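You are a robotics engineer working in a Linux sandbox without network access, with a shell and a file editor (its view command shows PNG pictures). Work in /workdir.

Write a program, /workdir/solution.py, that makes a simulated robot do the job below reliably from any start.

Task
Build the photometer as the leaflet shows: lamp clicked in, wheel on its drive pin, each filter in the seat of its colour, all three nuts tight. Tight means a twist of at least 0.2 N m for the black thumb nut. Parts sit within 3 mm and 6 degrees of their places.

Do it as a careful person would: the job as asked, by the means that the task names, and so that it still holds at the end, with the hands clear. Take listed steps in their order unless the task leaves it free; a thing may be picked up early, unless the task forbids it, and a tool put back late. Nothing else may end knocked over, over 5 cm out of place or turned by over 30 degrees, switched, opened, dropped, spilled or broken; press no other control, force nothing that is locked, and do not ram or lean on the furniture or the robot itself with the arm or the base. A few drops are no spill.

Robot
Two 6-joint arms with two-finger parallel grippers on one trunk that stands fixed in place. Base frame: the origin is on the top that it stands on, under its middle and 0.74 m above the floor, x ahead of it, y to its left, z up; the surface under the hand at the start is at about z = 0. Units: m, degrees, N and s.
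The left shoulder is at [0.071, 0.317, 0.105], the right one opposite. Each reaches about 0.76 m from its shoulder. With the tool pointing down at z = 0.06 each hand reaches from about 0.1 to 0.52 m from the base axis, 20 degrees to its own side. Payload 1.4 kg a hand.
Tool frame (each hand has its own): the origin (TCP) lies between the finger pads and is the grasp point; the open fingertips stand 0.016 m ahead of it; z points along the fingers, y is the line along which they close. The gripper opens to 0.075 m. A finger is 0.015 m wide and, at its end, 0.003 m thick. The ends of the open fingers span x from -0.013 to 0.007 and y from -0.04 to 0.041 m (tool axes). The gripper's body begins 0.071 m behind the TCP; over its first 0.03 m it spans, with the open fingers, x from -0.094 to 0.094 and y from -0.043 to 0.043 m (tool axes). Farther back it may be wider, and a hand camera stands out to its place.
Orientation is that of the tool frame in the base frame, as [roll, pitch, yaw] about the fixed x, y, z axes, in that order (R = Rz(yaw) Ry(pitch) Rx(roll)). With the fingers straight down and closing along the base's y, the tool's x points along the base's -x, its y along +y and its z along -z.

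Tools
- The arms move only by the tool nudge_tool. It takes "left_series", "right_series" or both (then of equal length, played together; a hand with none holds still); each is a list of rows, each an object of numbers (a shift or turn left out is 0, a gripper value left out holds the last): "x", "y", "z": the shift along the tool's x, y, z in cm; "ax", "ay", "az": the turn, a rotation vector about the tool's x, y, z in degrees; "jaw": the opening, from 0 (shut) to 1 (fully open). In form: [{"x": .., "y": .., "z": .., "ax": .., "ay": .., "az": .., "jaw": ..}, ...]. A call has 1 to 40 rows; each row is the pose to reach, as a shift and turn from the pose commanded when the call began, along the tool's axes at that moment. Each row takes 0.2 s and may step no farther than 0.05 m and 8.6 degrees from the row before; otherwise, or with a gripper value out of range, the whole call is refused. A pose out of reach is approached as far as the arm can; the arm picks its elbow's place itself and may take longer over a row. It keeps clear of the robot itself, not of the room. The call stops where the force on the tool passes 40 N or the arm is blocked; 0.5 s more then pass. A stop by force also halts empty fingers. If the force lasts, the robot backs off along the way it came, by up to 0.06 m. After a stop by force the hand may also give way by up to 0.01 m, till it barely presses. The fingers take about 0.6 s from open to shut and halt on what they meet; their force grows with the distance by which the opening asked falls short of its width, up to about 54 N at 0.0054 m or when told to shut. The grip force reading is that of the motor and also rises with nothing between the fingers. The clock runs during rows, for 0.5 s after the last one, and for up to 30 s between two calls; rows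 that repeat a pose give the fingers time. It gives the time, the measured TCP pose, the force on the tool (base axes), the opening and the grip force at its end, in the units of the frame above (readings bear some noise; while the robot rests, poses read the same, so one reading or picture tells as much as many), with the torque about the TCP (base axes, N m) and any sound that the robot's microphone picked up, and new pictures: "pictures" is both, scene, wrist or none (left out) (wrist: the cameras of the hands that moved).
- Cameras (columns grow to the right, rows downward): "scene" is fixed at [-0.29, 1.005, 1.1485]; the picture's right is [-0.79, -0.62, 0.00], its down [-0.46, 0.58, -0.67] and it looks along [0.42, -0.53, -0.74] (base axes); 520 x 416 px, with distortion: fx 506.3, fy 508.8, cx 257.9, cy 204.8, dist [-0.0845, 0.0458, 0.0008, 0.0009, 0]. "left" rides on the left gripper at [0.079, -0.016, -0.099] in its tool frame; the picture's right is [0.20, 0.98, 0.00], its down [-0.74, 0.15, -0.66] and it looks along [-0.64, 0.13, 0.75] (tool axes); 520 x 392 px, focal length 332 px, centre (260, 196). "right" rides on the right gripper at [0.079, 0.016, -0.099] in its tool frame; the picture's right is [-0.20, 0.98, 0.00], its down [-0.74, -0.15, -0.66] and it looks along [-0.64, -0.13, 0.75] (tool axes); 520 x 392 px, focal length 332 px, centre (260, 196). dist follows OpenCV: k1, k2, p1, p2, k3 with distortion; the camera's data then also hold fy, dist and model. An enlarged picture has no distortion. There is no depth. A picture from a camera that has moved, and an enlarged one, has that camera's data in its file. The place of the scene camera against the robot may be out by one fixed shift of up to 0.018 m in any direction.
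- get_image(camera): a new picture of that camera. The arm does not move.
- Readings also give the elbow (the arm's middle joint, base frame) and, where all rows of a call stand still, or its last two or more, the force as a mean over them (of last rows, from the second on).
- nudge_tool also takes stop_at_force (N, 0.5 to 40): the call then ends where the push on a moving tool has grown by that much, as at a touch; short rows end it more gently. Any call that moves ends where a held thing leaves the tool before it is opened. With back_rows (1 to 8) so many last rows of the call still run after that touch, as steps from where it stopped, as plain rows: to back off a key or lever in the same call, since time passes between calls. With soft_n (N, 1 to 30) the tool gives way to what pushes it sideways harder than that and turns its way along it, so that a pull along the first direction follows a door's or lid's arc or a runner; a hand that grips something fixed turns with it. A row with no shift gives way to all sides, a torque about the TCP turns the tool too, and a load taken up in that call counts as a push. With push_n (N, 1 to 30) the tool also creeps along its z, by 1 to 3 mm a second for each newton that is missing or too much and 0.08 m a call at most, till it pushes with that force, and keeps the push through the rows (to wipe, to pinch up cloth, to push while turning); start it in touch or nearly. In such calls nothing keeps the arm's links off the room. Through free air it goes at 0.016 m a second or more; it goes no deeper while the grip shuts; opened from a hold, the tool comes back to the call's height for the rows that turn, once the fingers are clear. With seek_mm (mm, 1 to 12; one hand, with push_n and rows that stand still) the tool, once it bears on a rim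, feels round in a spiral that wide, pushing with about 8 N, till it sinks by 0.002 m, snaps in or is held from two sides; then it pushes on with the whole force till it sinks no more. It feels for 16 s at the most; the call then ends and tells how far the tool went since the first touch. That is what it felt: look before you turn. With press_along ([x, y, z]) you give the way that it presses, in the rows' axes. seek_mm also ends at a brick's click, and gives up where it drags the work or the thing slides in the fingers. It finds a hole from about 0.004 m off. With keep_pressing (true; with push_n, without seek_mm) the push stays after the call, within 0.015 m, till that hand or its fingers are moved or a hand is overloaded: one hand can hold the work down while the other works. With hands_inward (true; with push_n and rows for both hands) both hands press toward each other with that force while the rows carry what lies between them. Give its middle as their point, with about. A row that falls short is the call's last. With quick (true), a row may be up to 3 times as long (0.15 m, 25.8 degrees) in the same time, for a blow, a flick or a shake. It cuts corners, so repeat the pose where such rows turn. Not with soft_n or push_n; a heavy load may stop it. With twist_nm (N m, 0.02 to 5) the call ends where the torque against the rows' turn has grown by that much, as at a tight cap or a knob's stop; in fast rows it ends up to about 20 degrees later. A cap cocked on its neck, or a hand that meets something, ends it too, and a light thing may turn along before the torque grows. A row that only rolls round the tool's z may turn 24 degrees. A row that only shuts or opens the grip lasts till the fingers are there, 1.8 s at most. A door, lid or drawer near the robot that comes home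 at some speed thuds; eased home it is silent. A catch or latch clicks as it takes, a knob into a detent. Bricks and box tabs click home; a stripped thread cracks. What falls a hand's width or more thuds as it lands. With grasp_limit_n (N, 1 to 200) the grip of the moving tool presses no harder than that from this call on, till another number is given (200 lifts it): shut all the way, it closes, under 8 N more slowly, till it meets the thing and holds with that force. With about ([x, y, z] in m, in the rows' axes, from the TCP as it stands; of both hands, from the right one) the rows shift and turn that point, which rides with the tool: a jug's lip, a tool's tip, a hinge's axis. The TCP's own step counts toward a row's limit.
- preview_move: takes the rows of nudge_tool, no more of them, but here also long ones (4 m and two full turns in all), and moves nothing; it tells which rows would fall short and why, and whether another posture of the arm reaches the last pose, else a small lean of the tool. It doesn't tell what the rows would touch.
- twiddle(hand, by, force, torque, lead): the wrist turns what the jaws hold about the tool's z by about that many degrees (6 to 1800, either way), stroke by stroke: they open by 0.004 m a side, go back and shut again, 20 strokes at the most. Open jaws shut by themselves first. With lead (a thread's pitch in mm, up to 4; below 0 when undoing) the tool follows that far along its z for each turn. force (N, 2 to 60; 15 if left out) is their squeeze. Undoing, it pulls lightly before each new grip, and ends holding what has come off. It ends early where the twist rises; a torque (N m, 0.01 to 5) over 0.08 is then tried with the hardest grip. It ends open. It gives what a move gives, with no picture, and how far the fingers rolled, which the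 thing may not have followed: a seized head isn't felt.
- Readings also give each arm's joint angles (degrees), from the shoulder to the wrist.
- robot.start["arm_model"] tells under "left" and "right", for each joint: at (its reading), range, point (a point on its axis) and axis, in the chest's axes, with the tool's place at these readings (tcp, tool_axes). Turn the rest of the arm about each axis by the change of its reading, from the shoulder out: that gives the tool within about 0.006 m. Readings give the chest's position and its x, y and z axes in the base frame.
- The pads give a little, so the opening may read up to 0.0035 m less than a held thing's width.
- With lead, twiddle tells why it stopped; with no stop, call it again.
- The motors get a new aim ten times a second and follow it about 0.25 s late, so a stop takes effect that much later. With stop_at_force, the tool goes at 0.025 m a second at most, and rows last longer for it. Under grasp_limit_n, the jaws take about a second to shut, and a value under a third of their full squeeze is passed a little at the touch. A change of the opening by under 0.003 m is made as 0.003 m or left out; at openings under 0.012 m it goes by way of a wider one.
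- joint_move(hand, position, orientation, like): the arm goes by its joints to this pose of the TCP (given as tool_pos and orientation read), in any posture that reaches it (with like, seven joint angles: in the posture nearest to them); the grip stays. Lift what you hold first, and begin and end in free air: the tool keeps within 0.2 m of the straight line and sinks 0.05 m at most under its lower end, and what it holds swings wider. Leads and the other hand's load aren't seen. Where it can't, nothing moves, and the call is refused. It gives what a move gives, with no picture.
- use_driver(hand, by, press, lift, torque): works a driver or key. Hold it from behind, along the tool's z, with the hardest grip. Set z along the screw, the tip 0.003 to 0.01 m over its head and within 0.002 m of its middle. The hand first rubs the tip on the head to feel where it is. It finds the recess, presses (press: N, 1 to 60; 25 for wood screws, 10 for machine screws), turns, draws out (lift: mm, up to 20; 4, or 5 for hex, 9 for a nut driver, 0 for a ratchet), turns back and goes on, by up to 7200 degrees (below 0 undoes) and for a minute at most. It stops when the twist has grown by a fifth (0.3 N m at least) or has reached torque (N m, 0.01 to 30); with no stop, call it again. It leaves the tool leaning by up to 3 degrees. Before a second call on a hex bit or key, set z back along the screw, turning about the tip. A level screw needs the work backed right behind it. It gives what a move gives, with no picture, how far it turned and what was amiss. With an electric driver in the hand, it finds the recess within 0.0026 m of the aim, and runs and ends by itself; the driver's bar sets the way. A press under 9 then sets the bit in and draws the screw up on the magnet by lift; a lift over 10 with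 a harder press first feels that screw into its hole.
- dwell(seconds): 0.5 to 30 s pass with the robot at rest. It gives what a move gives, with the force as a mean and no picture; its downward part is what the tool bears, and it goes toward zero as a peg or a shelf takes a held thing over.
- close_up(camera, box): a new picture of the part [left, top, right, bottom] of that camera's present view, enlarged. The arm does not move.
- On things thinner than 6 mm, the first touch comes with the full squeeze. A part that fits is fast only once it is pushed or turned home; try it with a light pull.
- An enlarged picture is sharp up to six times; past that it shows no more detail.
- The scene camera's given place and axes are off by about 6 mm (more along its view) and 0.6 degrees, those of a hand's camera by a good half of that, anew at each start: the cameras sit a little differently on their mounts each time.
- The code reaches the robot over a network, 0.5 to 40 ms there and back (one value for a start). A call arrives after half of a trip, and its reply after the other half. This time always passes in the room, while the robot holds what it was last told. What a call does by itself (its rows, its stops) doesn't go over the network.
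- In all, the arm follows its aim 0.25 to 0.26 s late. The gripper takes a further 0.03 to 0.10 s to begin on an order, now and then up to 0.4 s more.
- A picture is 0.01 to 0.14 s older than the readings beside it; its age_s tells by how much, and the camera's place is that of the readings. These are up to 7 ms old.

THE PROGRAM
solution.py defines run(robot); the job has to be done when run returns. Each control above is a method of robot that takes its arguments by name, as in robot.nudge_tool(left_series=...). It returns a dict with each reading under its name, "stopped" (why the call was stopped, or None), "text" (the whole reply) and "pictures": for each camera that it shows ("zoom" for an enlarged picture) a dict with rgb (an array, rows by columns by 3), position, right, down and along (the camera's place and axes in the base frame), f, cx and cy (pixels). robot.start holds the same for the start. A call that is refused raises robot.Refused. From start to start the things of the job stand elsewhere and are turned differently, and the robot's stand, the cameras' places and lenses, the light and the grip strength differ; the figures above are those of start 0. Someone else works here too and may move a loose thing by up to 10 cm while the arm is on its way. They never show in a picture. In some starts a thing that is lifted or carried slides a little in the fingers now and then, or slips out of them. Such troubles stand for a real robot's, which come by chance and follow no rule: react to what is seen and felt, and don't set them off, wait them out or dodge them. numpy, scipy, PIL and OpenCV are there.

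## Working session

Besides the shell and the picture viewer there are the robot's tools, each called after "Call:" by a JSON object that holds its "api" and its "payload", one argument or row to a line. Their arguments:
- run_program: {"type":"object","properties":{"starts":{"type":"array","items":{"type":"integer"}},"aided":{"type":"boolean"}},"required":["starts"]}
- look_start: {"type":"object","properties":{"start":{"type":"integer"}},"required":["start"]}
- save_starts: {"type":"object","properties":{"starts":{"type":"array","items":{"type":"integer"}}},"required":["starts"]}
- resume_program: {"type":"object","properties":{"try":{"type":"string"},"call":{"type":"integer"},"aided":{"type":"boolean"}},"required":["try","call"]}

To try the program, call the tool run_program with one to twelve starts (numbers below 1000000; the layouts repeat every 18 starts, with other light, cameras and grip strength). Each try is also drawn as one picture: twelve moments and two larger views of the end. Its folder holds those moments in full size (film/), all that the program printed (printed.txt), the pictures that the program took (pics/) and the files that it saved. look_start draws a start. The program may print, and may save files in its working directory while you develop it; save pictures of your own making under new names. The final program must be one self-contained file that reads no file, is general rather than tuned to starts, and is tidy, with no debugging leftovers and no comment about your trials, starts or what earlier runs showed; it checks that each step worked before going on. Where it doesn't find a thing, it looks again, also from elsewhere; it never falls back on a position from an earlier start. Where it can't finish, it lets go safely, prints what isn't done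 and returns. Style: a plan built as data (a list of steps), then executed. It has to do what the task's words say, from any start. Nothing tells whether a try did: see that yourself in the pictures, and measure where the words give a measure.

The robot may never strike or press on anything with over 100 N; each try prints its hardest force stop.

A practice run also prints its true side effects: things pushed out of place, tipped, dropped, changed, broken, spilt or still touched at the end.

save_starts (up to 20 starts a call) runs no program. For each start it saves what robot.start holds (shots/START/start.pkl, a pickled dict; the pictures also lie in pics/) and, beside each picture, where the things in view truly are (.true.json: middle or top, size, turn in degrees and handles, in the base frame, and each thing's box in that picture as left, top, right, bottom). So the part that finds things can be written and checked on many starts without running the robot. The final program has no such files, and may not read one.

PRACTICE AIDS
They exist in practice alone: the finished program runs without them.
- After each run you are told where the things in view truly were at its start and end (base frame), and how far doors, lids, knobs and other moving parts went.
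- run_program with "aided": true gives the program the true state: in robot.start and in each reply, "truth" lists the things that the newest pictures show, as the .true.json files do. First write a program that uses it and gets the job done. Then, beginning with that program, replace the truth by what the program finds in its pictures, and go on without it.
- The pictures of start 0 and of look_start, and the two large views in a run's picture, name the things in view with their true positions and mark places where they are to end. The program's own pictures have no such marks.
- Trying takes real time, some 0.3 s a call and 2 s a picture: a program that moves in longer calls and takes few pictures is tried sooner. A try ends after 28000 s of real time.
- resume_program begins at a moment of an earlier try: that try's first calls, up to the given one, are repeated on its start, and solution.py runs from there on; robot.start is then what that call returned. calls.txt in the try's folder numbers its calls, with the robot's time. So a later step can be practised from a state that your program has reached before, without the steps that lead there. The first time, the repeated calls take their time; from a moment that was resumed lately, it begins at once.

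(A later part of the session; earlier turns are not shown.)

```bash
cd /workdir; ls -la . dev v shots/0 shots/0/pics runs; cat dev/common.py dev/kin0.py dev/x0.py
```

```text
.:
total 40
drwxr-xr-x  8 agent agent 4096 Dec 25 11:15 .
drwxr-xr-x 22 root  root  4096 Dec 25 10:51 ..
drwxr-xr-x  3 agent agent 4096 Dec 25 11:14 dev
drwxr-xr-x  2 agent agent 4096 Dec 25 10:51 pics
drwxr-xr-x  9 agent agent 4096 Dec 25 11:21 runs
drwxr-xr-x 20 agent agent 4096 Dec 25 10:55 shots
-rw-r--r--  1 agent agent 1689 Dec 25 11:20 solution.py
drwxr-xr-x  3 agent agent 4096 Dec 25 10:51 start0
drwxr-xr-x  2 agent agent 4096 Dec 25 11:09 v

dev:
total 92
drwxr-xr-x 3 agent agent  4096 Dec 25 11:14 .
drwxr-xr-x 8 agent agent  4096 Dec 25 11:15 ..
drwxr-xr-x 2 agent agent  4096 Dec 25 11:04 __pycache__
-rw-r--r-- 1 agent agent  1005 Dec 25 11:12 an1.py
-rw-r--r-- 1 agent agent  1543 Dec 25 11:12 an2.py
-rw-r--r-- 1 agent agent  7337 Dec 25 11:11 ba.py
-rw-r--r-- 1 agent agent  2077 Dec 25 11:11 ba_base.py
-rw-r--r-- 1 agent agent  2930 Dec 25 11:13 ba_parts.py
-rw-r--r-- 1 agent agent  1585 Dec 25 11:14 ba_parts2.py
-rw-r--r-- 1 agent agent  5042 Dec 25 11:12 base_fit.pkl
-rw-r--r-- 1 agent agent 21028 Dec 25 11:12 cal7.pkl
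-rw-r--r-- 1 agent agent   581 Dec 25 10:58 common.py
-rw-r--r-- 1 agent agent   426 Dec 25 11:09 ds.py
-rw-r--r-- 1 agent agent  1287 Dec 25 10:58 kin0.py
-rw-r--r-- 1 agent agent   575 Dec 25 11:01 mont.py
-rw-r--r-- 1 agent agent  2037 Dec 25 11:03 x0.py

runs:
total 36
drwxr-xr-x 9 agent agent 4096 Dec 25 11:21 .
drwxr-xr-x 8 agent agent 4096 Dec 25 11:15 ..
drwxr-xr-x 3 agent agent 4096 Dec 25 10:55 002_start1
drwxr-xr-x 4 agent agent 4096 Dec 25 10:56 003_start7
drwxr-xr-x 4 agent agent 4096 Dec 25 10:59 004_start7
drwxr-xr-x 4 agent agent 4096 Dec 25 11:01 005_start7
drwxr-xr-x 4 agent agent 4096 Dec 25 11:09 006_start7
drwxr-xr-x 4 agent agent 4096 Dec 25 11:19 007_start7
drwxr-xr-x 4 agent agent 4096 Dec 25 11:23 008_start7

shots/0:
total 1848
drwxr-xr-x  3 agent agent    4096 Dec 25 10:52 .
drwxr-xr-x 20 agent agent    4096 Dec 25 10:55 ..
drwxr-xr-x  2 agent agent    4096 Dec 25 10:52 pics
-rw-r--r--  1 agent agent 1876763 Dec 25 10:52 start.pkl

shots/0/pics:
total 900
drwxr-xr-x 2 agent agent   4096 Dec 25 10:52 .
drwxr-xr-x 3 agent agent   4096 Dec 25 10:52 ..
-rw-r--r-- 1 agent agent    196 Jan  1  1970 000_left.json
-rw-r--r-- 1 agent agent 291451 Jan  1  1970 000_left.png
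-rw-r--r-- 1 agent agent   2520 Jan  1  1970 000_left.true.json
-rw-r--r-- 1 agent agent    199 Jan  1  1970 000_right.json
-rw-r--r-- 1 agent agent 245395 Jan  1  1970 000_right.png
-rw-r--r-- 1 agent agent   2415 Jan  1  1970 000_right.true.json
-rw-r--r-- 1 agent agent    274 Jan  1  1970 000_scene.json
-rw-r--r-- 1 agent agent 345910 Jan  1  1970 000_scene.png
-rw-r--r-- 1 agent agent   2851 Jan  1  1970 000_scene.true.json

v:
total 8320
drwxr-xr-x 2 agent agent    4096 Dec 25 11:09 .
drwxr-xr-x 8 agent agent    4096 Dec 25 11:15 ..
-rw-r--r-- 1 agent agent  374163 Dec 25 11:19 a.png
-rw-r--r-- 1 agent agent 1569945 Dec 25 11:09 b.png
-rw-r--r-- 1 agent agent  909800 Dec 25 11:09 c.png
-rw-r--r-- 1 agent agent 1875778 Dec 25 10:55 scenes0.png
-rw-r--r-- 1 agent agent 1892250 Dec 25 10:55 scenes1.png
-rw-r--r-- 1 agent agent 1878741 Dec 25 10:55 scenes2.png
import numpy as np, pickle, time, os
from scipy.spatial.transform import Rotation as Rot
from PIL import Image
def rv(v): return Rot.from_rotvec(v).as_matrix()
def rpy(o): return Rot.from_euler('xyz',o,degrees=True).as_matrix()
class Log:
    def __init__(s,robot): s.r=robot; s.log=[('start',{},robot.start)]; s.start=robot.start
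    def __getattr__(s,n):
        f=getattr(s.r,n)
        def g(**k):
            t=time.time(); o=f(**k); o=dict(o); o['wall']=time.time()-t; s.log.append((n,k,o)); return o
        return g
    def save(s): pickle.dump(s.log,open('log.pkl','wb'))
import numpy as np, pickle
from scipy.spatial.transform import Rotation as Rot
def rv(v): return Rot.from_rotvec(v).as_matrix()
def rpy(o): return Rot.from_euler('xyz',o,degrees=True).as_matrix()
J=[0,1,3,4,5,6]
class Chain:
    def __init__(s,m,chest=(0,0,.105)):
        s.at=np.radians(m['at'])[J]; s.rng=np.radians(m['range'])[J]
        s.pt=np.array(m['point'])[J]+chest; s.ax=np.array(m['axis'])[J]; s.ax/=np.linalg.norm(s.ax,axis=1)[:,None]
        s.tcp=np.array(m['tcp'])+chest; s.R=Rot.from_matrix(np.array(m['tool_axes']).T).as_matrix()
    def fk(s,q,full=False):
        R=np.eye(3);t=np.zeros(3);P=[];A=[]
        for i in range(6):
            P.append(R@s.pt[i]+t);A.append(R@s.ax[i])
            Ri=rv(s.ax[i]*(q[i]-s.at[i])); t=R@(s.pt[i]-Ri@s.pt[i])+t; R=R@Ri
        p=R@s.tcp+t
        if full: return p,R@s.R,np.array(P),np.array(A)
        return p,R@s.R
    def ik(s,p,R,q):
        q=q.copy()
        for _ in range(60):
            pp,RR,P,A=s.fk(q,True)
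            e=np.r_[p-pp,0.2*Rot.from_matrix(R@RR.T).as_rotvec()]
            if np.abs(e).max()<1e-5: break
            Jm=np.vstack([np.cross(A,pp-P).T,0.2*A.T])
            dq=np.linalg.solve(Jm.T@Jm+1e-5*np.eye(6),Jm.T@e)
            q+=dq*min(1,0.4/np.abs(dq).max())
        return q,np.abs(e).max()
import sys; sys.path.insert(0,'/workdir/dev')
from common import *
from kin0 import Chain,J
DOWN=np.diag([-1.,1,-1])
def ori(head,tilt=0,side=0): return rv([0,0,np.radians(head)])@rv([0,-np.radians(tilt),0])@rv([np.radians(side),0,0])@DOWN
def eul(R): return Rot.from_matrix(R).as_euler('xyz',degrees=True).tolist()
class Arm:
    def __init__(s,r,h):
        s.r=r;s.h=h;s.c=Chain(r.start['arm_model'][h]);s.up(r.start);s.cp=s.p.copy();s.cR=s.R.copy()
        s.sh=np.array([.06,.3 if h=='left' else -.3])
    def up(s,o):
        s.o=o;s.p=np.array(o[s.h+'_tool_pos']);s.R=rpy(o[s.h+'_orientation']);s.q=np.radians(o[s.h+'_joint angles'])[J]
        s.F=np.array(o[s.h+'_wrist_force']);s.open=o[s.h+'_opening'];return o
    def ok(s,p,R,m=3):
        az=np.arctan2(p[1]-s.sh[1],p[0]-s.sh[0]); q0=np.radians([0,20,80,70,90,0]); q0[0]=az*s.c.ax[0,2]
        q,e=s.c.ik(np.array(p),R,q0); m=np.radians(m)
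        return e<1e-4 and (q>s.c.rng[:,0]+m).all() and (q<s.c.rng[:,1]-m).all() and q[2]>np.radians(15)
    def rows(s,p,R,jaw=None,step=.025,ang=6,n=None):
        d=s.cR.T@(np.array(p)-s.cp); w=Rot.from_matrix(s.cR.T@R).as_rotvec(degrees=True)
        n=n or max(1,int(np.ceil(max(np.linalg.norm(d)/step,np.linalg.norm(w)/ang))))
        return [dict(zip(['x','y','z','ax','ay','az'],map(float,np.r_[100*d,w]*k/n)),**({} if jaw is None else {'jaw':jaw})) for k in range(1,n+1)]
    def go(s,p,R,jaw=None,step=.025,ang=6,n=None,hold=0,**k):
        rows=s.rows(p,R,jaw,step,ang,n); rows+=[rows[-1]]*hold
        o=s.up(s.r.nudge_tool(**{s.h+'_series':rows},**k)); s.cp=np.array(p,float);s.cR=R
        if o['stopped']: print('stopped',o['stopped']); s.cp=s.p.copy(); s.cR=s.R.copy()
        return o
    def zoom(s,box): return s.r.close_up(camera=s.h,box=[int(b) for b in box])['pictures']['zoom']
    def img(s): return s.r.get_image(camera=s.h)['pictures'][s.h]
def proj(pic,P):
    d=np.atleast_2d(P)-pic['position']; z=d@pic['along']
    return np.c_[pic['cx']+pic['f']*(d@pic['right'])/z,pic['cy']+pic['f']*(d@pic['down'])/z]
```

```bash
cd /workdir; cat dev/ba.py; cat dev/ds.py dev/mont.py; cat shots/0/pics/*scene*.true.json | head -c 5000
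```

```text
"""offline: edge based bundle adjustment to get the dimensions of things"""
import sys; sys.path.insert(0,'/workdir/dev')
import numpy as np, cv2
from common import rv,rpy,Rot
from ds import shots
from mont import mont
np.set_printoptions(precision=2,suppress=True,linewidth=170)
def T_(R,p): T=np.eye(4);T[:3,:3]=R;T[:3,3]=p;return T
def camT(pic): return T_(Rot.from_matrix(np.c_[pic['right'],pic['down'],pic['along']]).as_matrix(),np.array(pic['position'])*1000)
inv=np.linalg.inv
def pts(prims,eye):
    P=[];T=[];V=[];K=[]
    for k,pr in enumerate(prims):
        if pr[0]=='line':
            a,b=np.array(pr[1],float),np.array(pr[2],float);n=pr[3];t=(np.arange(n)+.5)/n
            p=a+t[:,None]*(b-a);tt=np.tile((b-a)/np.linalg.norm(b-a),(n,1));v=np.ones(n,bool)
            if len(pr)>4: v&=np.dot(pr[4],eye-a)>0
        elif pr[0]=='sil':
            _,x,y,r,z0,z1,n=pr;d=eye[:2]-[x,y];D=np.hypot(*d);a0=np.arctan2(d[1],d[0]);da=np.arccos(min(1,r/D))
            a=np.repeat([a0-da,a0+da],n);z=np.tile(z0+(np.arange(n)+.5)/n*(z1-z0),2)
            p=np.c_[x+r*np.cos(a),y+r*np.sin(a),z];tt=np.tile([0,0,1.],(2*n,1));v=np.ones(2*n,bool)
        else:
            kind,x,y,r,z,n=pr;a=np.arange(n)*2*np.pi/n;u=np.c_[np.cos(a),np.sin(a),0*a]
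            p=[x,y,z]+r*u;tt=np.c_[-u[:,1],u[:,0],0*a];e=(eye-p)[:,:2];f=(e*u[:,:2]).sum(1)/np.linalg.norm(e,axis=1)
            v=np.ones(n,bool) if kind=='rim' else f>0.1 if kind=='near' else f<-0.1
        P.append(p);T.append(tt);V.append(v);K.append(np.full(len(p),k))
    return np.vstack(P),np.vstack(T),np.concatenate(V),np.concatenate(K)
def hidden(P,eye,solids):
    H=np.zeros(len(P),bool);d=eye-P
    for x,y,r,z0,z1 in solids:
        t0=np.clip((z0+.3-P[:,2])/d[:,2],0,1);t1=np.clip((z1-.3-P[:,2])/d[:,2],0,1)
        o=P[:,:2]-[x,y];t=np.clip(-(o*d[:,:2]).sum(1)/(d[:,:2]**2).sum(1),t0,t1)
        H|=(t1>t0)&(np.linalg.norm(o+t[:,None]*d[:,:2],axis=1)<r-.25)
    return H
def prj(pic,Pc): return np.c_[pic['cx']-.5+pic['f']*Pc[:,0]/Pc[:,2],pic['cy']-.5+pic['f']*Pc[:,1]/Pc[:,2]]
FING={'right':[[(0,392),(0,370),(135,205),(150,165),(165,165),(178,200),(184,392)],[(340,130),(356,130),(395,175),(520,255),(520,392),(385,392)]],
      'left':[[(0,392),(0,255),(125,175),(160,130),(180,130),(135,392)],[(328,392),(334,195),(340,160),(356,160),(385,205),(520,370),(520,392)]]}
FM={h:cv2.dilate(cv2.fillPoly(np.zeros((392,520),np.uint8),[np.array(p) for p in v],1),np.ones((13,13))) for h,v in FING.items()}
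def measure(shot,pic,prims,solids,rng,minc=4):
    X=shot['X'];eye=inv(X)[:3,3];P,T,V,K=pts(prims,eye);V&=~hidden(P,eye,solids)
    Pc=P@X[:3,:3].T+X[:3,3];u=prj(pic,Pc);t=prj(pic,Pc+.1*T@X[:3,:3].T)-u;t/=np.linalg.norm(t,axis=1)[:,None];n=np.c_[-t[:,1],t[:,0]]
    H,W=pic['rgb'].shape[:2];V&=(u[:,0]>3)&(u[:,0]<W-4)&(u[:,1]>3)&(u[:,1]<H-4)&(Pc[:,2]>10)
    w=np.clip(prj(shot['pics'][0],Pc),0,[519,391]).astype(int)
    if not shot.get('nomask'): V&=FM[shot['h']][w[:,1],w[:,0]]==0
    idx=np.nonzero(V)[0]
    if not len(idx): return None
    if 'F' not in pic: pic['F']=cv2.GaussianBlur(pic['rgb'].astype(np.float32),(0,0),.8)
    s=np.arange(-rng-2,rng+2.01,.5);prof=0
    for a in(-2,0,2):
        g=(u[idx,None]+s[None,:,None]*n[idx,None]+a*t[idx,None]).astype(np.float32)
        prof=prof+cv2.remap(pic['F'],g[...,0],g[...,1],cv2.INTER_LINEAR,borderMode=cv2.BORDER_REPLICATE)/3
    G=np.linalg.norm(prof[:,4:]-prof[:,:-4],axis=2);ss=s[2:-2]
    pk=(G[:,1:-1]>=G[:,2:])&(G[:,1:-1]>G[:,:-2])&(G[:,1:-1]>minc)
    sc=pk*np.sqrt(G[:,1:-1])*np.exp(-.5*(ss[1:-1]/(.6*rng))**2);j=sc.argmax(1)+1;r=np.arange(len(j));ok=sc.max(1)>0
    a,b,c=G[r,j-1],G[r,j],G[r,j+1];off=ss[j]+.25*(a-c)/np.minimum(a-2*b+c,-1e-6)
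    idx=idx[ok];return dict(idx=idx,q=u[idx]+off[ok,None]*n[idx],n=n[idx],w=(b/(b+12))[ok],K=K[idx],pic=pic)
def resid(X,prims,ms):
    P=pts(prims,inv(X)[:3,3])[0];Pc=P@X[:3,:3].T+X[:3,3]
    return np.concatenate([((prj(m['pic'],Pc[m['idx']])-m['q'])*m['n']).sum(1) for m in ms])
def bump(X,d): return X@T_(rv(d[3:]/100),d[:3])
def adjust(S,model,dims,free,rngs,which=slice(1,None),prior=1e-3,verbose=False):
    for rng in rngs:
        prims,solids=model(dims);nf=len(free);H=np.eye(nf)*prior;g=np.zeros(nf);keep=[];allr=[];allk=[]
        for s in S:
            ms=[m for m in(measure(s,p,prims,solids,rng) for p in s['pics'][which]) if m and len(m['idx'])]
            if not ms: s['n']=0; continue
            r=resid(s['X'],prims,ms);w=np.concatenate([m['w'] for m in ms])/(1+(r/max(.5,.3*rng))**2)
            A=np.array([(resid(bump(s['X'],e*1e-3),prims,ms)-r)/1e-3 for e in np.eye(6)]).T
            B=np.array([(resid(s['X'],model({**dims,k:dims[k]+1e-3})[0],ms)-r)/1e-3 for k in free]).reshape(nf,len(r)).T
            Ai=inv(A.T@(A*w[:,None])+np.diag(s.get('damp',[1e-2]*6)));C=A.T@(B*w[:,None]);a=A.T@(w*r)
            H+=B.T@(B*w[:,None])-C.T@Ai@C;g+=B.T@(w*r)-C.T@Ai@a;keep.append((s,Ai,C,a));s['n']=int((abs(r)<1).sum());s['med']=np.median(abs(r));s['ms']=ms;s['cov']=Ai*.25
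            allr.append(r);allk.append(np.concatenate([m['K'] for m in ms]))
        d=-np.linalg.solve(H,g) if nf else np.zeros(0)
        for k,v in zip(free,d): dims[k]+=v
        for s,Ai,C,a in keep: s['X']=bump(s['X'],-Ai@(a+C@d))
    if verbose:
        r=np.concatenate(allr);k=np.concatenate(allk)
        print(' '.join(f'{i}:{np.median(abs(r[k==i])):.2f}' for i in np.unique(k)))
        print(' '.join(f'{k}={dims[k]:.2f}({e:.2f})' for k,e in zip(free,.5*np.sqrt(np.diag(inv(H))))))
def coarse(s,pic,prims,solids,R=30,scales=(1,),rots=(0,),down=1):
    X0=s['X'];eye=inv(X0)[:3,3];P,T,V,K=pts(prims,eye);V&=~hidden(P,eye,solids);Pc=P@X0[:3,:3].T+X0[:3,3]
    w=np.clip(prj(s['pics'][0],Pc),0,[519,391]).astype(int)
    if not s.get('nomask'): V&=FM[s['h']][w[:,1],w[:,0]]==0
    u=prj(pic,Pc)[V];t=prj(pic,Pc+.1*T@X0[:3,:3].T)[V]-u;an=np.arctan2(t[:,0],-t[:,1])
    F=cv2.GaussianBlur(pic['rgb'].astype(np.float32),(0,0),1.);gx=cv2.Sobel(F,-1,1,0)/4;gy=cv2.Sobel(F,-1,0,1)/4;pad=700
    M=[]
    for a in np.arange(8)*np.pi/8:
        g=np.linalg.norm(gx*np.cos(a)+gy*np.sin(a),axis=2);h=np.linalg.norm(-gx*np.sin(a)+gy*np.cos(a),axis=2)
        M.append(np.pad(cv2.GaussianBlur(np.maximum(g-h,0)/(g+10),(0,0),1.5*down),pad))
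    best=(-1,);c=u.mean(0)
    for sc in scales:
      for ro in np.radians(rots):
        v=np.clip(np.round(c+sc*(u-c)@np.array([[np.cos(ro),np.sin(ro)],[-np.sin(ro),np.cos(ro)]])),-500,900).astype(int)+pad;acc=0
        for (x,y),k in zip(v,np.round((an+ro)/np.pi*8).astype(int)%8): acc=acc+M[k][y-R:y+R+1,x-R:x+R+1]
        if acc.max()>best[0]: best=(acc.max(),sc,ro,np.array(np.unravel_index(acc.argmax(),acc.shape))[::-1]-R)
    _,sc,ro,d=best;v=c+sc*(u-c)@np.array([[np.cos(ro),np.sin(ro)],[-np.sin(ro),np.cos(ro)]])+d
    from scipy.optimize import least_squares
    f=lambda x:np.r_[(prj(pic,(lambda X:P[V]@X[:3,:3].T+X[:3,3])(bump(X0,x)))-v).ravel(),x*.3]
    s['X']=bump(X0,least_squares(f,np.zeros(6)).x);return best[0]/len(u)
def draw(s,pic,prims,solids,k=1):
    X=s['X'];eye=inv(X)[:3,3];P,T,V,K=pts(prims,eye);V&=~hidden(P,eye,solids);u=prj(pic,P@X[:3,:3].T+X[:3,3])[V]
    im=cv2.resize(pic['rgb'],None,fx=k,fy=k,interpolation=cv2.INTER_CUBIC)
    for x,y in (u+.5)*k-.5:
        if 0<=x<im.shape[1]-1 and 0<=y<im.shape[0]-1: im[int(round(y)),int(round(x))]=(0,255,0) if k==1 else (255,0,255)
    return im
import pickle, numpy as np
def shots(path):
    L=pickle.load(open(path,'rb')); S=[]; last=L[0][2]
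    for n,a,o in L[1:]:
        if 'time_s' in o and 'left_tool_pos' in o: last=o
        if n=='get_image' and a['camera']!='scene': S.append(dict(h=a['camera'],o=last,pics=[o['pictures'][a['camera']]]))
        if n=='close_up' and a['camera']!='scene' and S: S[-1]['pics'].append(o['pictures']['zoom'])
    return L[0][2],S
import sys
from PIL import Image
def mont(files,out,cols=3,scale=1.0):
    ims=[Image.open(f).convert('RGB') if isinstance(f,str) else Image.fromarray(f) for f in files]
    w=max(i.size[0] for i in ims); h=max(i.size[1] for i in ims)
    cols=min(cols,len(ims)); rows=(len(ims)+cols-1)//cols
    W=Image.new('RGB',(w*cols,h*rows))
    for k,i in enumerate(ims): W.paste(i,((k%cols)*w,(k//cols)*h))
    if scale!=1: W=W.resize((int(W.size[0]*scale),int(W.size[1]*scale)),Image.LANCZOS)
    W.save(out)
if __name__=='__main__': mont(sys.argv[3:],sys.argv[1],int(sys.argv[2]))
{"time_s": 0.0, "things": [{"name": "white lamp diffuser", "centre": [0.372, -0.059, 0.011], "size": [0.026, 0.026, 0.014], "yaw": -126.0, "tilt": 0, "foot_top_z": [0.004, 0.019], "box": [292, 159, 301, 168]}, {"name": "filter wheel", "centre": [0.441, 0.468, 0.01], "size": [0.132, 0.132, 0.02], "yaw": -36.0, "tilt": 0, "foot_top_z": [0.0, 0.02], "box": [150, 246, 194, 268]}, {"name": "red colour filter", "centre": [0.238, 0.467, 0.012], "size": [0.02, 0.02, 0.016], "yaw": -74.0, "tilt": 0, "foot_top_z": [0.004, 0.02], "box": [221, 286, 229, 294]}, {"name": "orange colour filter", "centre": [0.174, 0.5, 0.012], "size": [0.02, 0.02, 0.016], "yaw": -74.0, "tilt": 0, "foot_top_z": [0.004, 0.02], "box": [231, 308, 240, 317]}, {"name": "yellow colour filter", "centre": [0.21, 0.563, 0.012], "size": [0.02, 0.02, 0.016], "yaw": -74.0, "tilt": 0, "foot_top_z": [0.004, 0.02], "box": [205, 317, 213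, 327]}, {"name": "green colour filter", "centre": [0.202, 0.404, 0.012], "size": [0.02, 0.02, 0.016], "yaw": -74.0, "tilt": 0, "foot_top_z": [0.004, 0.02], "box": [246, 277, 254, 287]}, {"name": "teal colour filter", "centre": [0.16, 0.548, 0.012], "size": [0.02, 0.02, 0.016], "yaw": -74.0, "tilt": 0, "foot_top_z": [0.004, 0.02], "box": [224, 324, 232, 334]}, {"name": "blue colour filter", "centre": [0.252, 0.419, 0.012], "size": [0.02, 0.02, 0.016], "yaw": -74.0, "tilt": 0, "foot_top_z": [0.004, 0.02], "box": [229, 271, 236, 280]}, {"name": "purple colour filter", "centre": [0.188, 0.452, 0.012], "size": [0.02, 0.02, 0.016], "yaw": -74.0, "tilt": 0, "foot_top_z": [0.004, 0.02], "box": [239, 292, 247, 302]}, {"name": "white colour filter", "centre": [0.224, 0.515, 0.012], "size": [0.02, 0.02, 0.016], "yaw": -74.0, "tilt": 0, "foot_top_z": [0.004, 0.02], "box": [213, 303, 221, 310]}, {"name": "spacer tube", "centre": [0.343, -0.1, 0.028], "size": [0.018, 0.017, 0.048], "yaw": -126.0, "tilt": 0, "foot_top_z": [0.004, 0.052], "box": [308, 149, 315, 164]}, {"name": "spacer tube", "centre": [0.314, -0.14, 0.028], "size": [0.018, 0.017, 0.048], "yaw": -126.0, "tilt": 0, "foot_top_z": [0.004, 0.052], "box": [321, 147, 329, 161]}, {"name": "blue vial bridge", "centre": [0.463, -0.283, 0.012], "size": [0.038, 0.16, 0.024], "yaw": 89.0, "tilt": 0, "foot_top_z": [0.0, 0.024], "box": [290, 110, 332, 134]}, {"name": "brown standard vial", "centre": [0.5, -0.063, 0.027], "size": [0.032, 0.032, 0.053], "yaw": -14.0, "tilt": 0, "foot_top_z": [0.0, 0.053], "box": [262, 135, 271, 152]}, {"name": "black sensor hood", "centre": [0.361, 0.668, 0.031], "size": [0.046, 0.046, 0.062], "yaw": 41.0, "tilt": 0, "foot_top_z": [0.0, 0.062], "box": [124, 300, 147, 328]}, {"name": "brass lamp plug",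 "centre": [0.359, 0.012, 0.012], "size": [0.018, 0.018, 0.016], "yaw": -126.0, "tilt": 0, "foot_top_z": [0.004, 0.02], "box": [285, 173, 291, 180]}]}
```

View /workdir/v/scenes0.png

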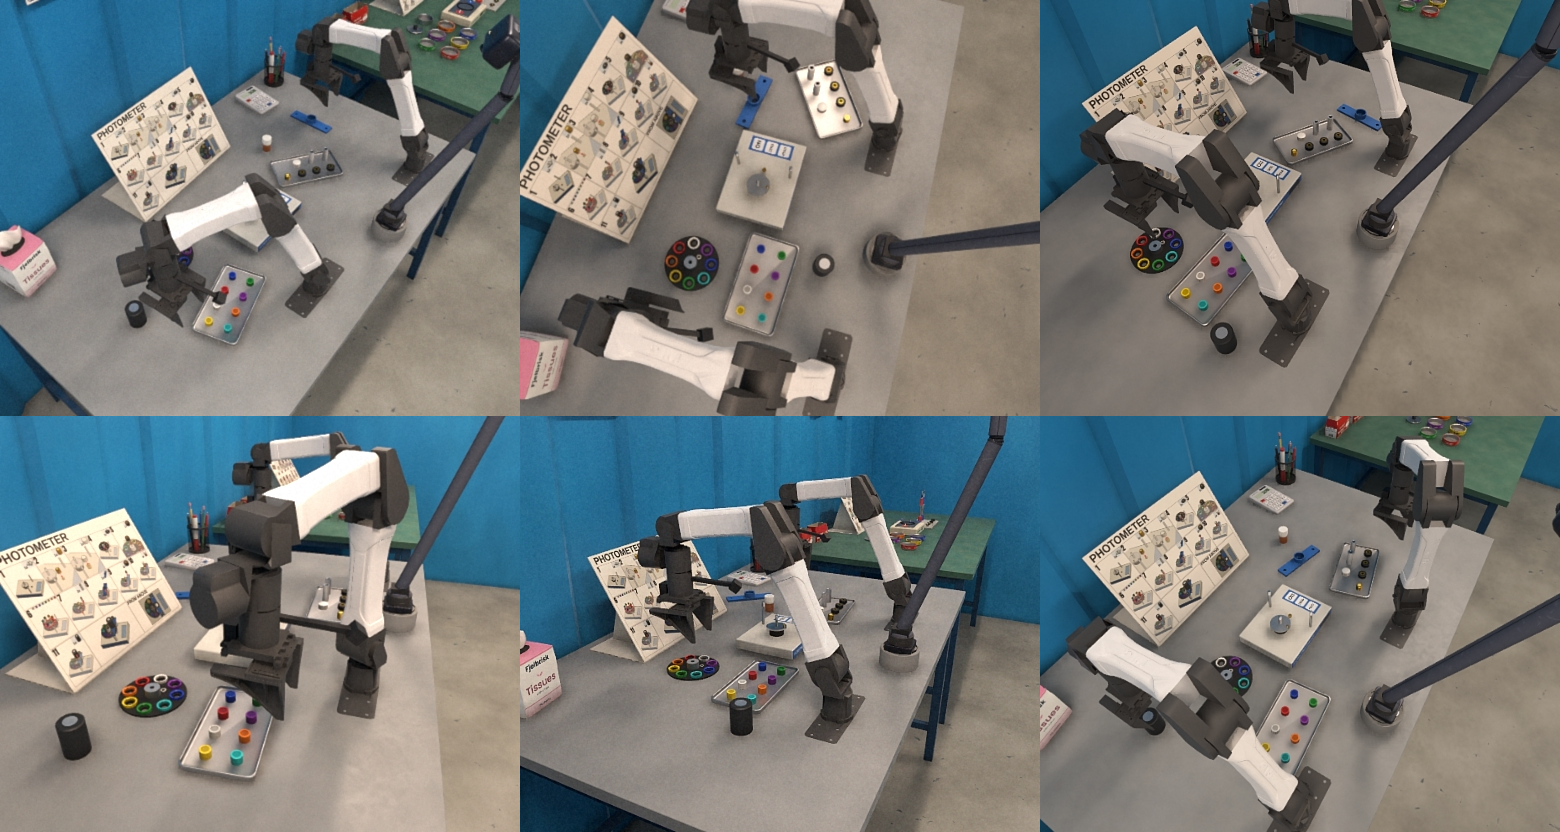

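```bash
cd /workdir; cat solution.py; python3 -c "
import pickle
s=pickle.load(open('shots/0/start.pkl','rb'))
print(s.keys()); print(s['arm_model'])
print(s['text'][:1500])
"; ls runs/008_start7 runs/008_start7/pics | head -30
```

```text
import sys; sys.path.insert(0,'/workdir/dev')
from x0 import *
np.set_printoptions(precision=2,suppress=True,linewidth=170)
def run(robot):
    r=Log(robot)
    try:
        a=Arm(r,'right')
        R=ori(45,10); P=np.array([.33,-.05,.14])
        a.up(r.joint_move(hand='right',position=P.tolist(),orientation=eul(R))); a.cp=P.copy(); a.cR=R
        def dq(): return np.degrees(a.c.ik(a.p,a.R,a.q)[0]-a.c.ik(a.cp,a.cR,a.q)[0])
        def series(tag,f,n=8):
            E=[];Q=[];t=a.o['time_s']
            for k in range(n): f(k); E.append((a.p-a.cp)*1000); Q.append(dq())
            E=np.array(E);Q=np.array(Q)
            print(tag,'mean',E.mean(0),'sd',E.std(0),'dq mean',Q.mean(0),'sd',Q.std(0),'dt',round((a.o['time_s']-t)/n,2)); print('    J3',Q[:,2])
        series('tiny.02',lambda k:a.go(P+[0,0,2e-5*(k%2)],R))
        series('tiny.2',lambda k:a.go(P+[0,0,2e-4*(k%2)],R))
        series('lat1',lambda k:a.go(P+np.array([-.7e-3,.7e-3,0])*(k%2),R))
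        series('lat1hold',lambda k:a.go(P+np.array([-.7e-3,.7e-3,0])*(k%2),R,hold=3))
        def ud(**kw):
            def f(k): a.go(P+[0,0,.015],R); a.go(P,R,**kw)
            return f
        series('down1',ud())
        series('down5',ud(n=5))
        series('down5hold',ud(n=5,hold=3))
        series('down15',ud(n=15))
        series('downstop',ud(n=3,stop_at_force=30))
        series('downsoft',ud(n=5,soft_n=30))
        q0=a.c.ik(P,R,a.q)[0]
        def dither(k):
            rows=[]
            for amp in [1,-.8,.62,-.48,.36,-.25,.15,-.08,0]: rows+=a.rows(*a.c.fk(q0+amp*np.radians([.4,.8,-1,1.6,.5,1.2])),n=1)
            a.up(r.nudge_tool(right_series=rows))
        series('dither',dither)
    finally: r.save()
dict_keys(['stopped', 'text', 'time_s', 'left_tool_pos', 'left_orientation', 'left_wrist_force', 'left_ft_torque', 'left_opening', 'left_grasp_force', 'left_joint angles', 'left_elbow', 'right_tool_pos', 'right_orientation', 'right_wrist_force', 'right_ft_torque', 'right_opening', 'right_grasp_force', 'right_joint angles', 'right_elbow', 'chest position', 'chest axes', 'pictures', 'arm_model'])
{'left': {'at': [-57.86, 22.33, 0.0, 79.91, 77.64, 90.38, -57.35], 'range': [[-148.0, 173.0], [-88.0, 118.0], [0.0, 0.0], [2.0, 175.0], [-88.0, 88.0], [2.0, 178.0], [-118.0, 118.0]], 'point': [[0.06, 0.3, -0.0409], [0.0707, 0.3169, 0.0], [0.0707, 0.3169, 0.0], [0.124, 0.4018, 0.2442], [0.2581, 0.6154, 0.2509], [0.2792, 0.6489, 0.177], [0.258, 0.6157, 0.1416]], 'axis': [[0.0, 0.0, -1.0], [-0.8468, 0.532, 0.0], [0.0, 0.0, 0.0], [-0.8468, 0.532, 0.0], [-0.8468, 0.532, 0.0], [0.532, 0.8468, 0.0021], [0.0045, -0.0053, 1.0]], 'slides': [False, False, False, False, False, False, False], 'tcp': [0.2134, 0.616, 0.0108], 'tool_axes': [[-1.0, -0.009, 0.0045], [-0.0089, 0.9999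, 0.0053], [-0.0045, 0.0053, -1.0]]}, 'right': {'at': [0.22, 24.84, 0.0, 72.88, 82.01, 89.65, 0.63], 'range': [[-148.0, 173.0], [-88.0, 118.0], [0.0, 0.0], [2.0, 175.0], [-88.0, 88.0], [2.0, 178.0], [-118.0, 118.0]], 'point': [[0.06, -0.3, -0.0409], [0.08, -0.2999, 0.0], [0.08, -0.2999, 0.0], [0.1909, -0.2995, 0.2396], [0.4417, -0.2985, 0.2662], [0.4816, -0.2984, 0.1924], [0.4422, -0.2983, 0.1569]], 'axis': [[0.0, 0.0, 1.0], [-0.0039, 1.0, 0.0], [0.0, 0.0, 0.0], [-0.0039, 1.0, 0.0], [-0.0039, 1.0, 0.0], [-1.0, -0.0039, -0.0046], [0.0046, 0.0061, -1.0]], 'slides': [False, False, False, False, False, False, False], 'tcp': [0.3988, -0.2972, 0.0257], 'tool_axes': [[-1.0, 0.0071, -0.0046], [0.0071, 1.0, 0.0061], [0.0046, 0.0061, -1.0]]}}
time_s: 0.0
left_tool_pos: [0.2134, 0.6161, 0.1158]
left_orientation: [179.7, -0.3, -179.5]
left_wrist_force: [0.6, 1.0, -0.3]
left_ft_torque: [0.03, -0.03, 0.02]
left_opening: 0.0749
left_grasp_force: 0.1
left_joint angles: [-57.9, 22.3, 0.0, 79.9, 77.6, 90.4, -57.3]
left_elbow: [0.1241, 0.4018, 0.3489]
right_tool_pos: [0.3987, -0.2973, 0.1306]
right_orientation: [179.6, 0.3, 179.6]
right_wrist_force: [0.4, 0.4, 0.5]
right_ft_torque: [0.02, -0.03, 0.0]
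right_opening: 0.0749
right_grasp_force: 0.1
right_joint angles: [0.2, 24.8, 0.0, 72.9, 82.0, 89.7, 0.6]
right_elbow: [0.1909, -0.2988, 0.345]
chest position: [0.0, -0.0, 0.1051]
chest axes: [[1.0, 0.0, 0.0], [0.0, 1.0, 0.0], [0.0, 0.0, 1.0]]
runs/008_start7:
calls.txt
film
film.png
log.pkl
pics
printed.txt
solution.py

runs/008_start7/pics:
000_left.json
000_left.png
000_right.json
000_right.png
000_scene.json
000_scene.png
```

```bash
cd /workdir; df -h . | tail -1; cat dev/an2.py; python3 - <<'E'
import json,glob,numpy as np
for s in range(18):
    T={}
    for f in glob.glob(f'shots/{s}/pics/*.true.json'):
        for t in json.load(open(f))['things']: T[(t['name'],tuple(t.get('centre',t.get('middle',[0]))))]=t
    o={}
    for (n,c),t in T.items():
        k='F' if 'colour' in n else 'H' if any(w in n for w in('spacer','nut','lamp')) else n.split()[-1] if 'vial' in n or 'hood' in n or 'wheel' in n else n
        o.setdefault(k,[]).append(c[:2])
    print(s,' '.join(f"{k}({np.mean(v,0)[0]:.2f},{np.mean(v,0)[1]:.2f})" for k,v in sorted(o.items())))
E
```

```text
/dev/vda        252G  1.7G   80G   3% /
from ba import *
import pickle
from kin0 import Chain,J
from scipy.optimize import least_squares
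am,S=pickle.load(open('cal7.pkl','rb'));del S[4]
for h in('right','left'):
    c=Chain(am[h]);SS=[s for s in S if s['h']==h];E0=SS[0]['E'].copy();E0[:3,3]=np.mean([s['E'][:3,3] for s in SS],0)
    def grav(q):
        p,R,P,A=c.fk(q,True);com=[(P[1]+P[2])/2,(P[2]+P[3])/2,P[4],P[5]+R[:,2]*.04+R[:,0]*.01];m=[1.4,1.,.7,.8];first=[1,2,3,5]
        return np.array([sum(A[j]@np.cross(cm-P[j],[0,0,-9.81*mm]) for cm,mm,f in zip(com,m,first) if f>=j) for j in range(6)])
    for s in SS: s['g']=grav(s['q'])
    print(np.array([s['g'] for s in SS])[::3])
    for name,use in[('off+E',[1]*12+[0]*18),('+world',[1]*18+[0]*12),('+grav',[1]*12+[1,1,1,0,0,1]+[1]*6+[0]*6),('+gain',[1]*12+[1,1,1,0,0,1]+[0]*6+[1]*6),('all',[1]*30)]:
        use=np.array(use)
        def res(x,show=False):
            x=x*use;out=[]
            for s in SS:
                p,R=c.fk(s['q']+np.radians(x[:6]+x[18:24]*s['g']+x[24:30]*(s['q']-SS[len(SS)//2]['q'])))
                Tm=T_(rv(np.radians(x[15:18])),x[12:15])@T_(R,p*1000)@E0@T_(rv(np.radians(x[9:12])),x[6:9])
                out.append(np.r_[Tm[:3,3]-s['true'][:3,3],3*Rot.from_matrix(Tm[:3,:3]@s['true'][:3,:3].T).as_rotvec(degrees=True)])
            return np.array(out) if show else np.r_[np.ravel(out),x*.05]
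        x=least_squares(res,np.zeros(30)).x;r=res(x,True)/[1,1,1,3,3,3]
        print(h,name,'rms',r.std(0));print('   ',x[:6],x[6:12],x[12:18],x[18:24],x[24:])
        if name=='+world': print(r)
0 F(0.21,0.48) H(0.35,-0.07) bridge(0.46,-0.28) hood(0.36,0.67) vial(0.50,-0.06) wheel(0.44,0.47)
1 F(0.26,0.14) H(0.24,-0.37) bridge(0.42,-0.31) hood(0.14,0.07) vial(0.49,-0.37) wheel(0.44,0.15)
2 F(0.27,0.30) H(0.31,-0.21) bridge(0.22,-0.39) hood(0.16,0.42) wheel(0.45,0.32)
3 F(0.26,0.50) H(0.18,-0.06) bridge(0.54,-0.02) hood(0.49,0.62) vial(0.41,-0.21) wheel(0.44,0.45)
4 F(0.27,0.27) H(0.30,-0.28) bridge(0.59,-0.28) hood(0.22,0.43) vial(0.47,-0.20) wheel(0.46,0.25)
5 F(0.17,0.14) H(0.28,-0.40) bridge(0.44,-0.34) hood(0.45,0.31) vial(0.54,-0.40) wheel(0.38,0.12)
6 F(0.14,0.52) H(0.26,-0.07) bridge(0.44,0.10) hood(0.36,0.60) vial(0.08,0.15) wheel(0.45,0.47)
7 F(0.20,0.26) H(0.28,-0.26) bridge(0.44,0.01) hood(0.16,0.44) vial(0.40,-0.11) wheel(0.42,0.36)
8 F(0.18,-0.04) H(0.32,-0.58) bridge(0.13,-0.56) vial(0.54,-0.60) wheel(0.40,-0.08)
9 F(0.25,0.11) H(0.27,-0.39) bridge(0.49,-0.38) hood(0.28,0.37) steel parts tray(0.26,-0.11) wheel(0.45,0.25)
10 F(0.15,-0.03) H(0.30,-0.46) bridge(0.48,-0.44) hood(0.32,0.24) wheel(0.42,0.06)
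11 F(0.23,0.49) H(0.15,-0.02) bridge(0.43,-0.01) hood(0.48,0.61) vial(0.55,-0.11) wheel(0.48,0.45)
12 F(0.27,0.15) H(0.32,-0.36) bridge(0.51,-0.54) hood(0.22,0.38) vial(0.10,-0.47) wheel(0.47,0.18)
13 F(0.30,0.59) H(0.19,0.03) bridge(0.49,0.18) hood(0.12,0.46) vial(0.52,-0.14) wheel(0.47,0.74)
14 F(0.28,0.15) H(0.29,-0.39) bridge(0.09,-0.12) hood(0.19,0.32) vial(0.50,-0.50) wheel(0.45,0.10)
15 F(0.29,0.29) H(0.31,-0.29) bridge(0.48,-0.32) vial(0.18,-0.25) wheel(0.52,0.37)
16 F(0.20,0.45) H(0.26,-0.05) hood(0.50,0.25) vial(0.11,0.02) wheel(0.43,0.45)
17 F(0.23,0.47) H(0.30,-0.09) bridge(0.11,0.03) hood(0.32,0.68) vial(0.47,0.08) wheel(0.40,0.46)
```

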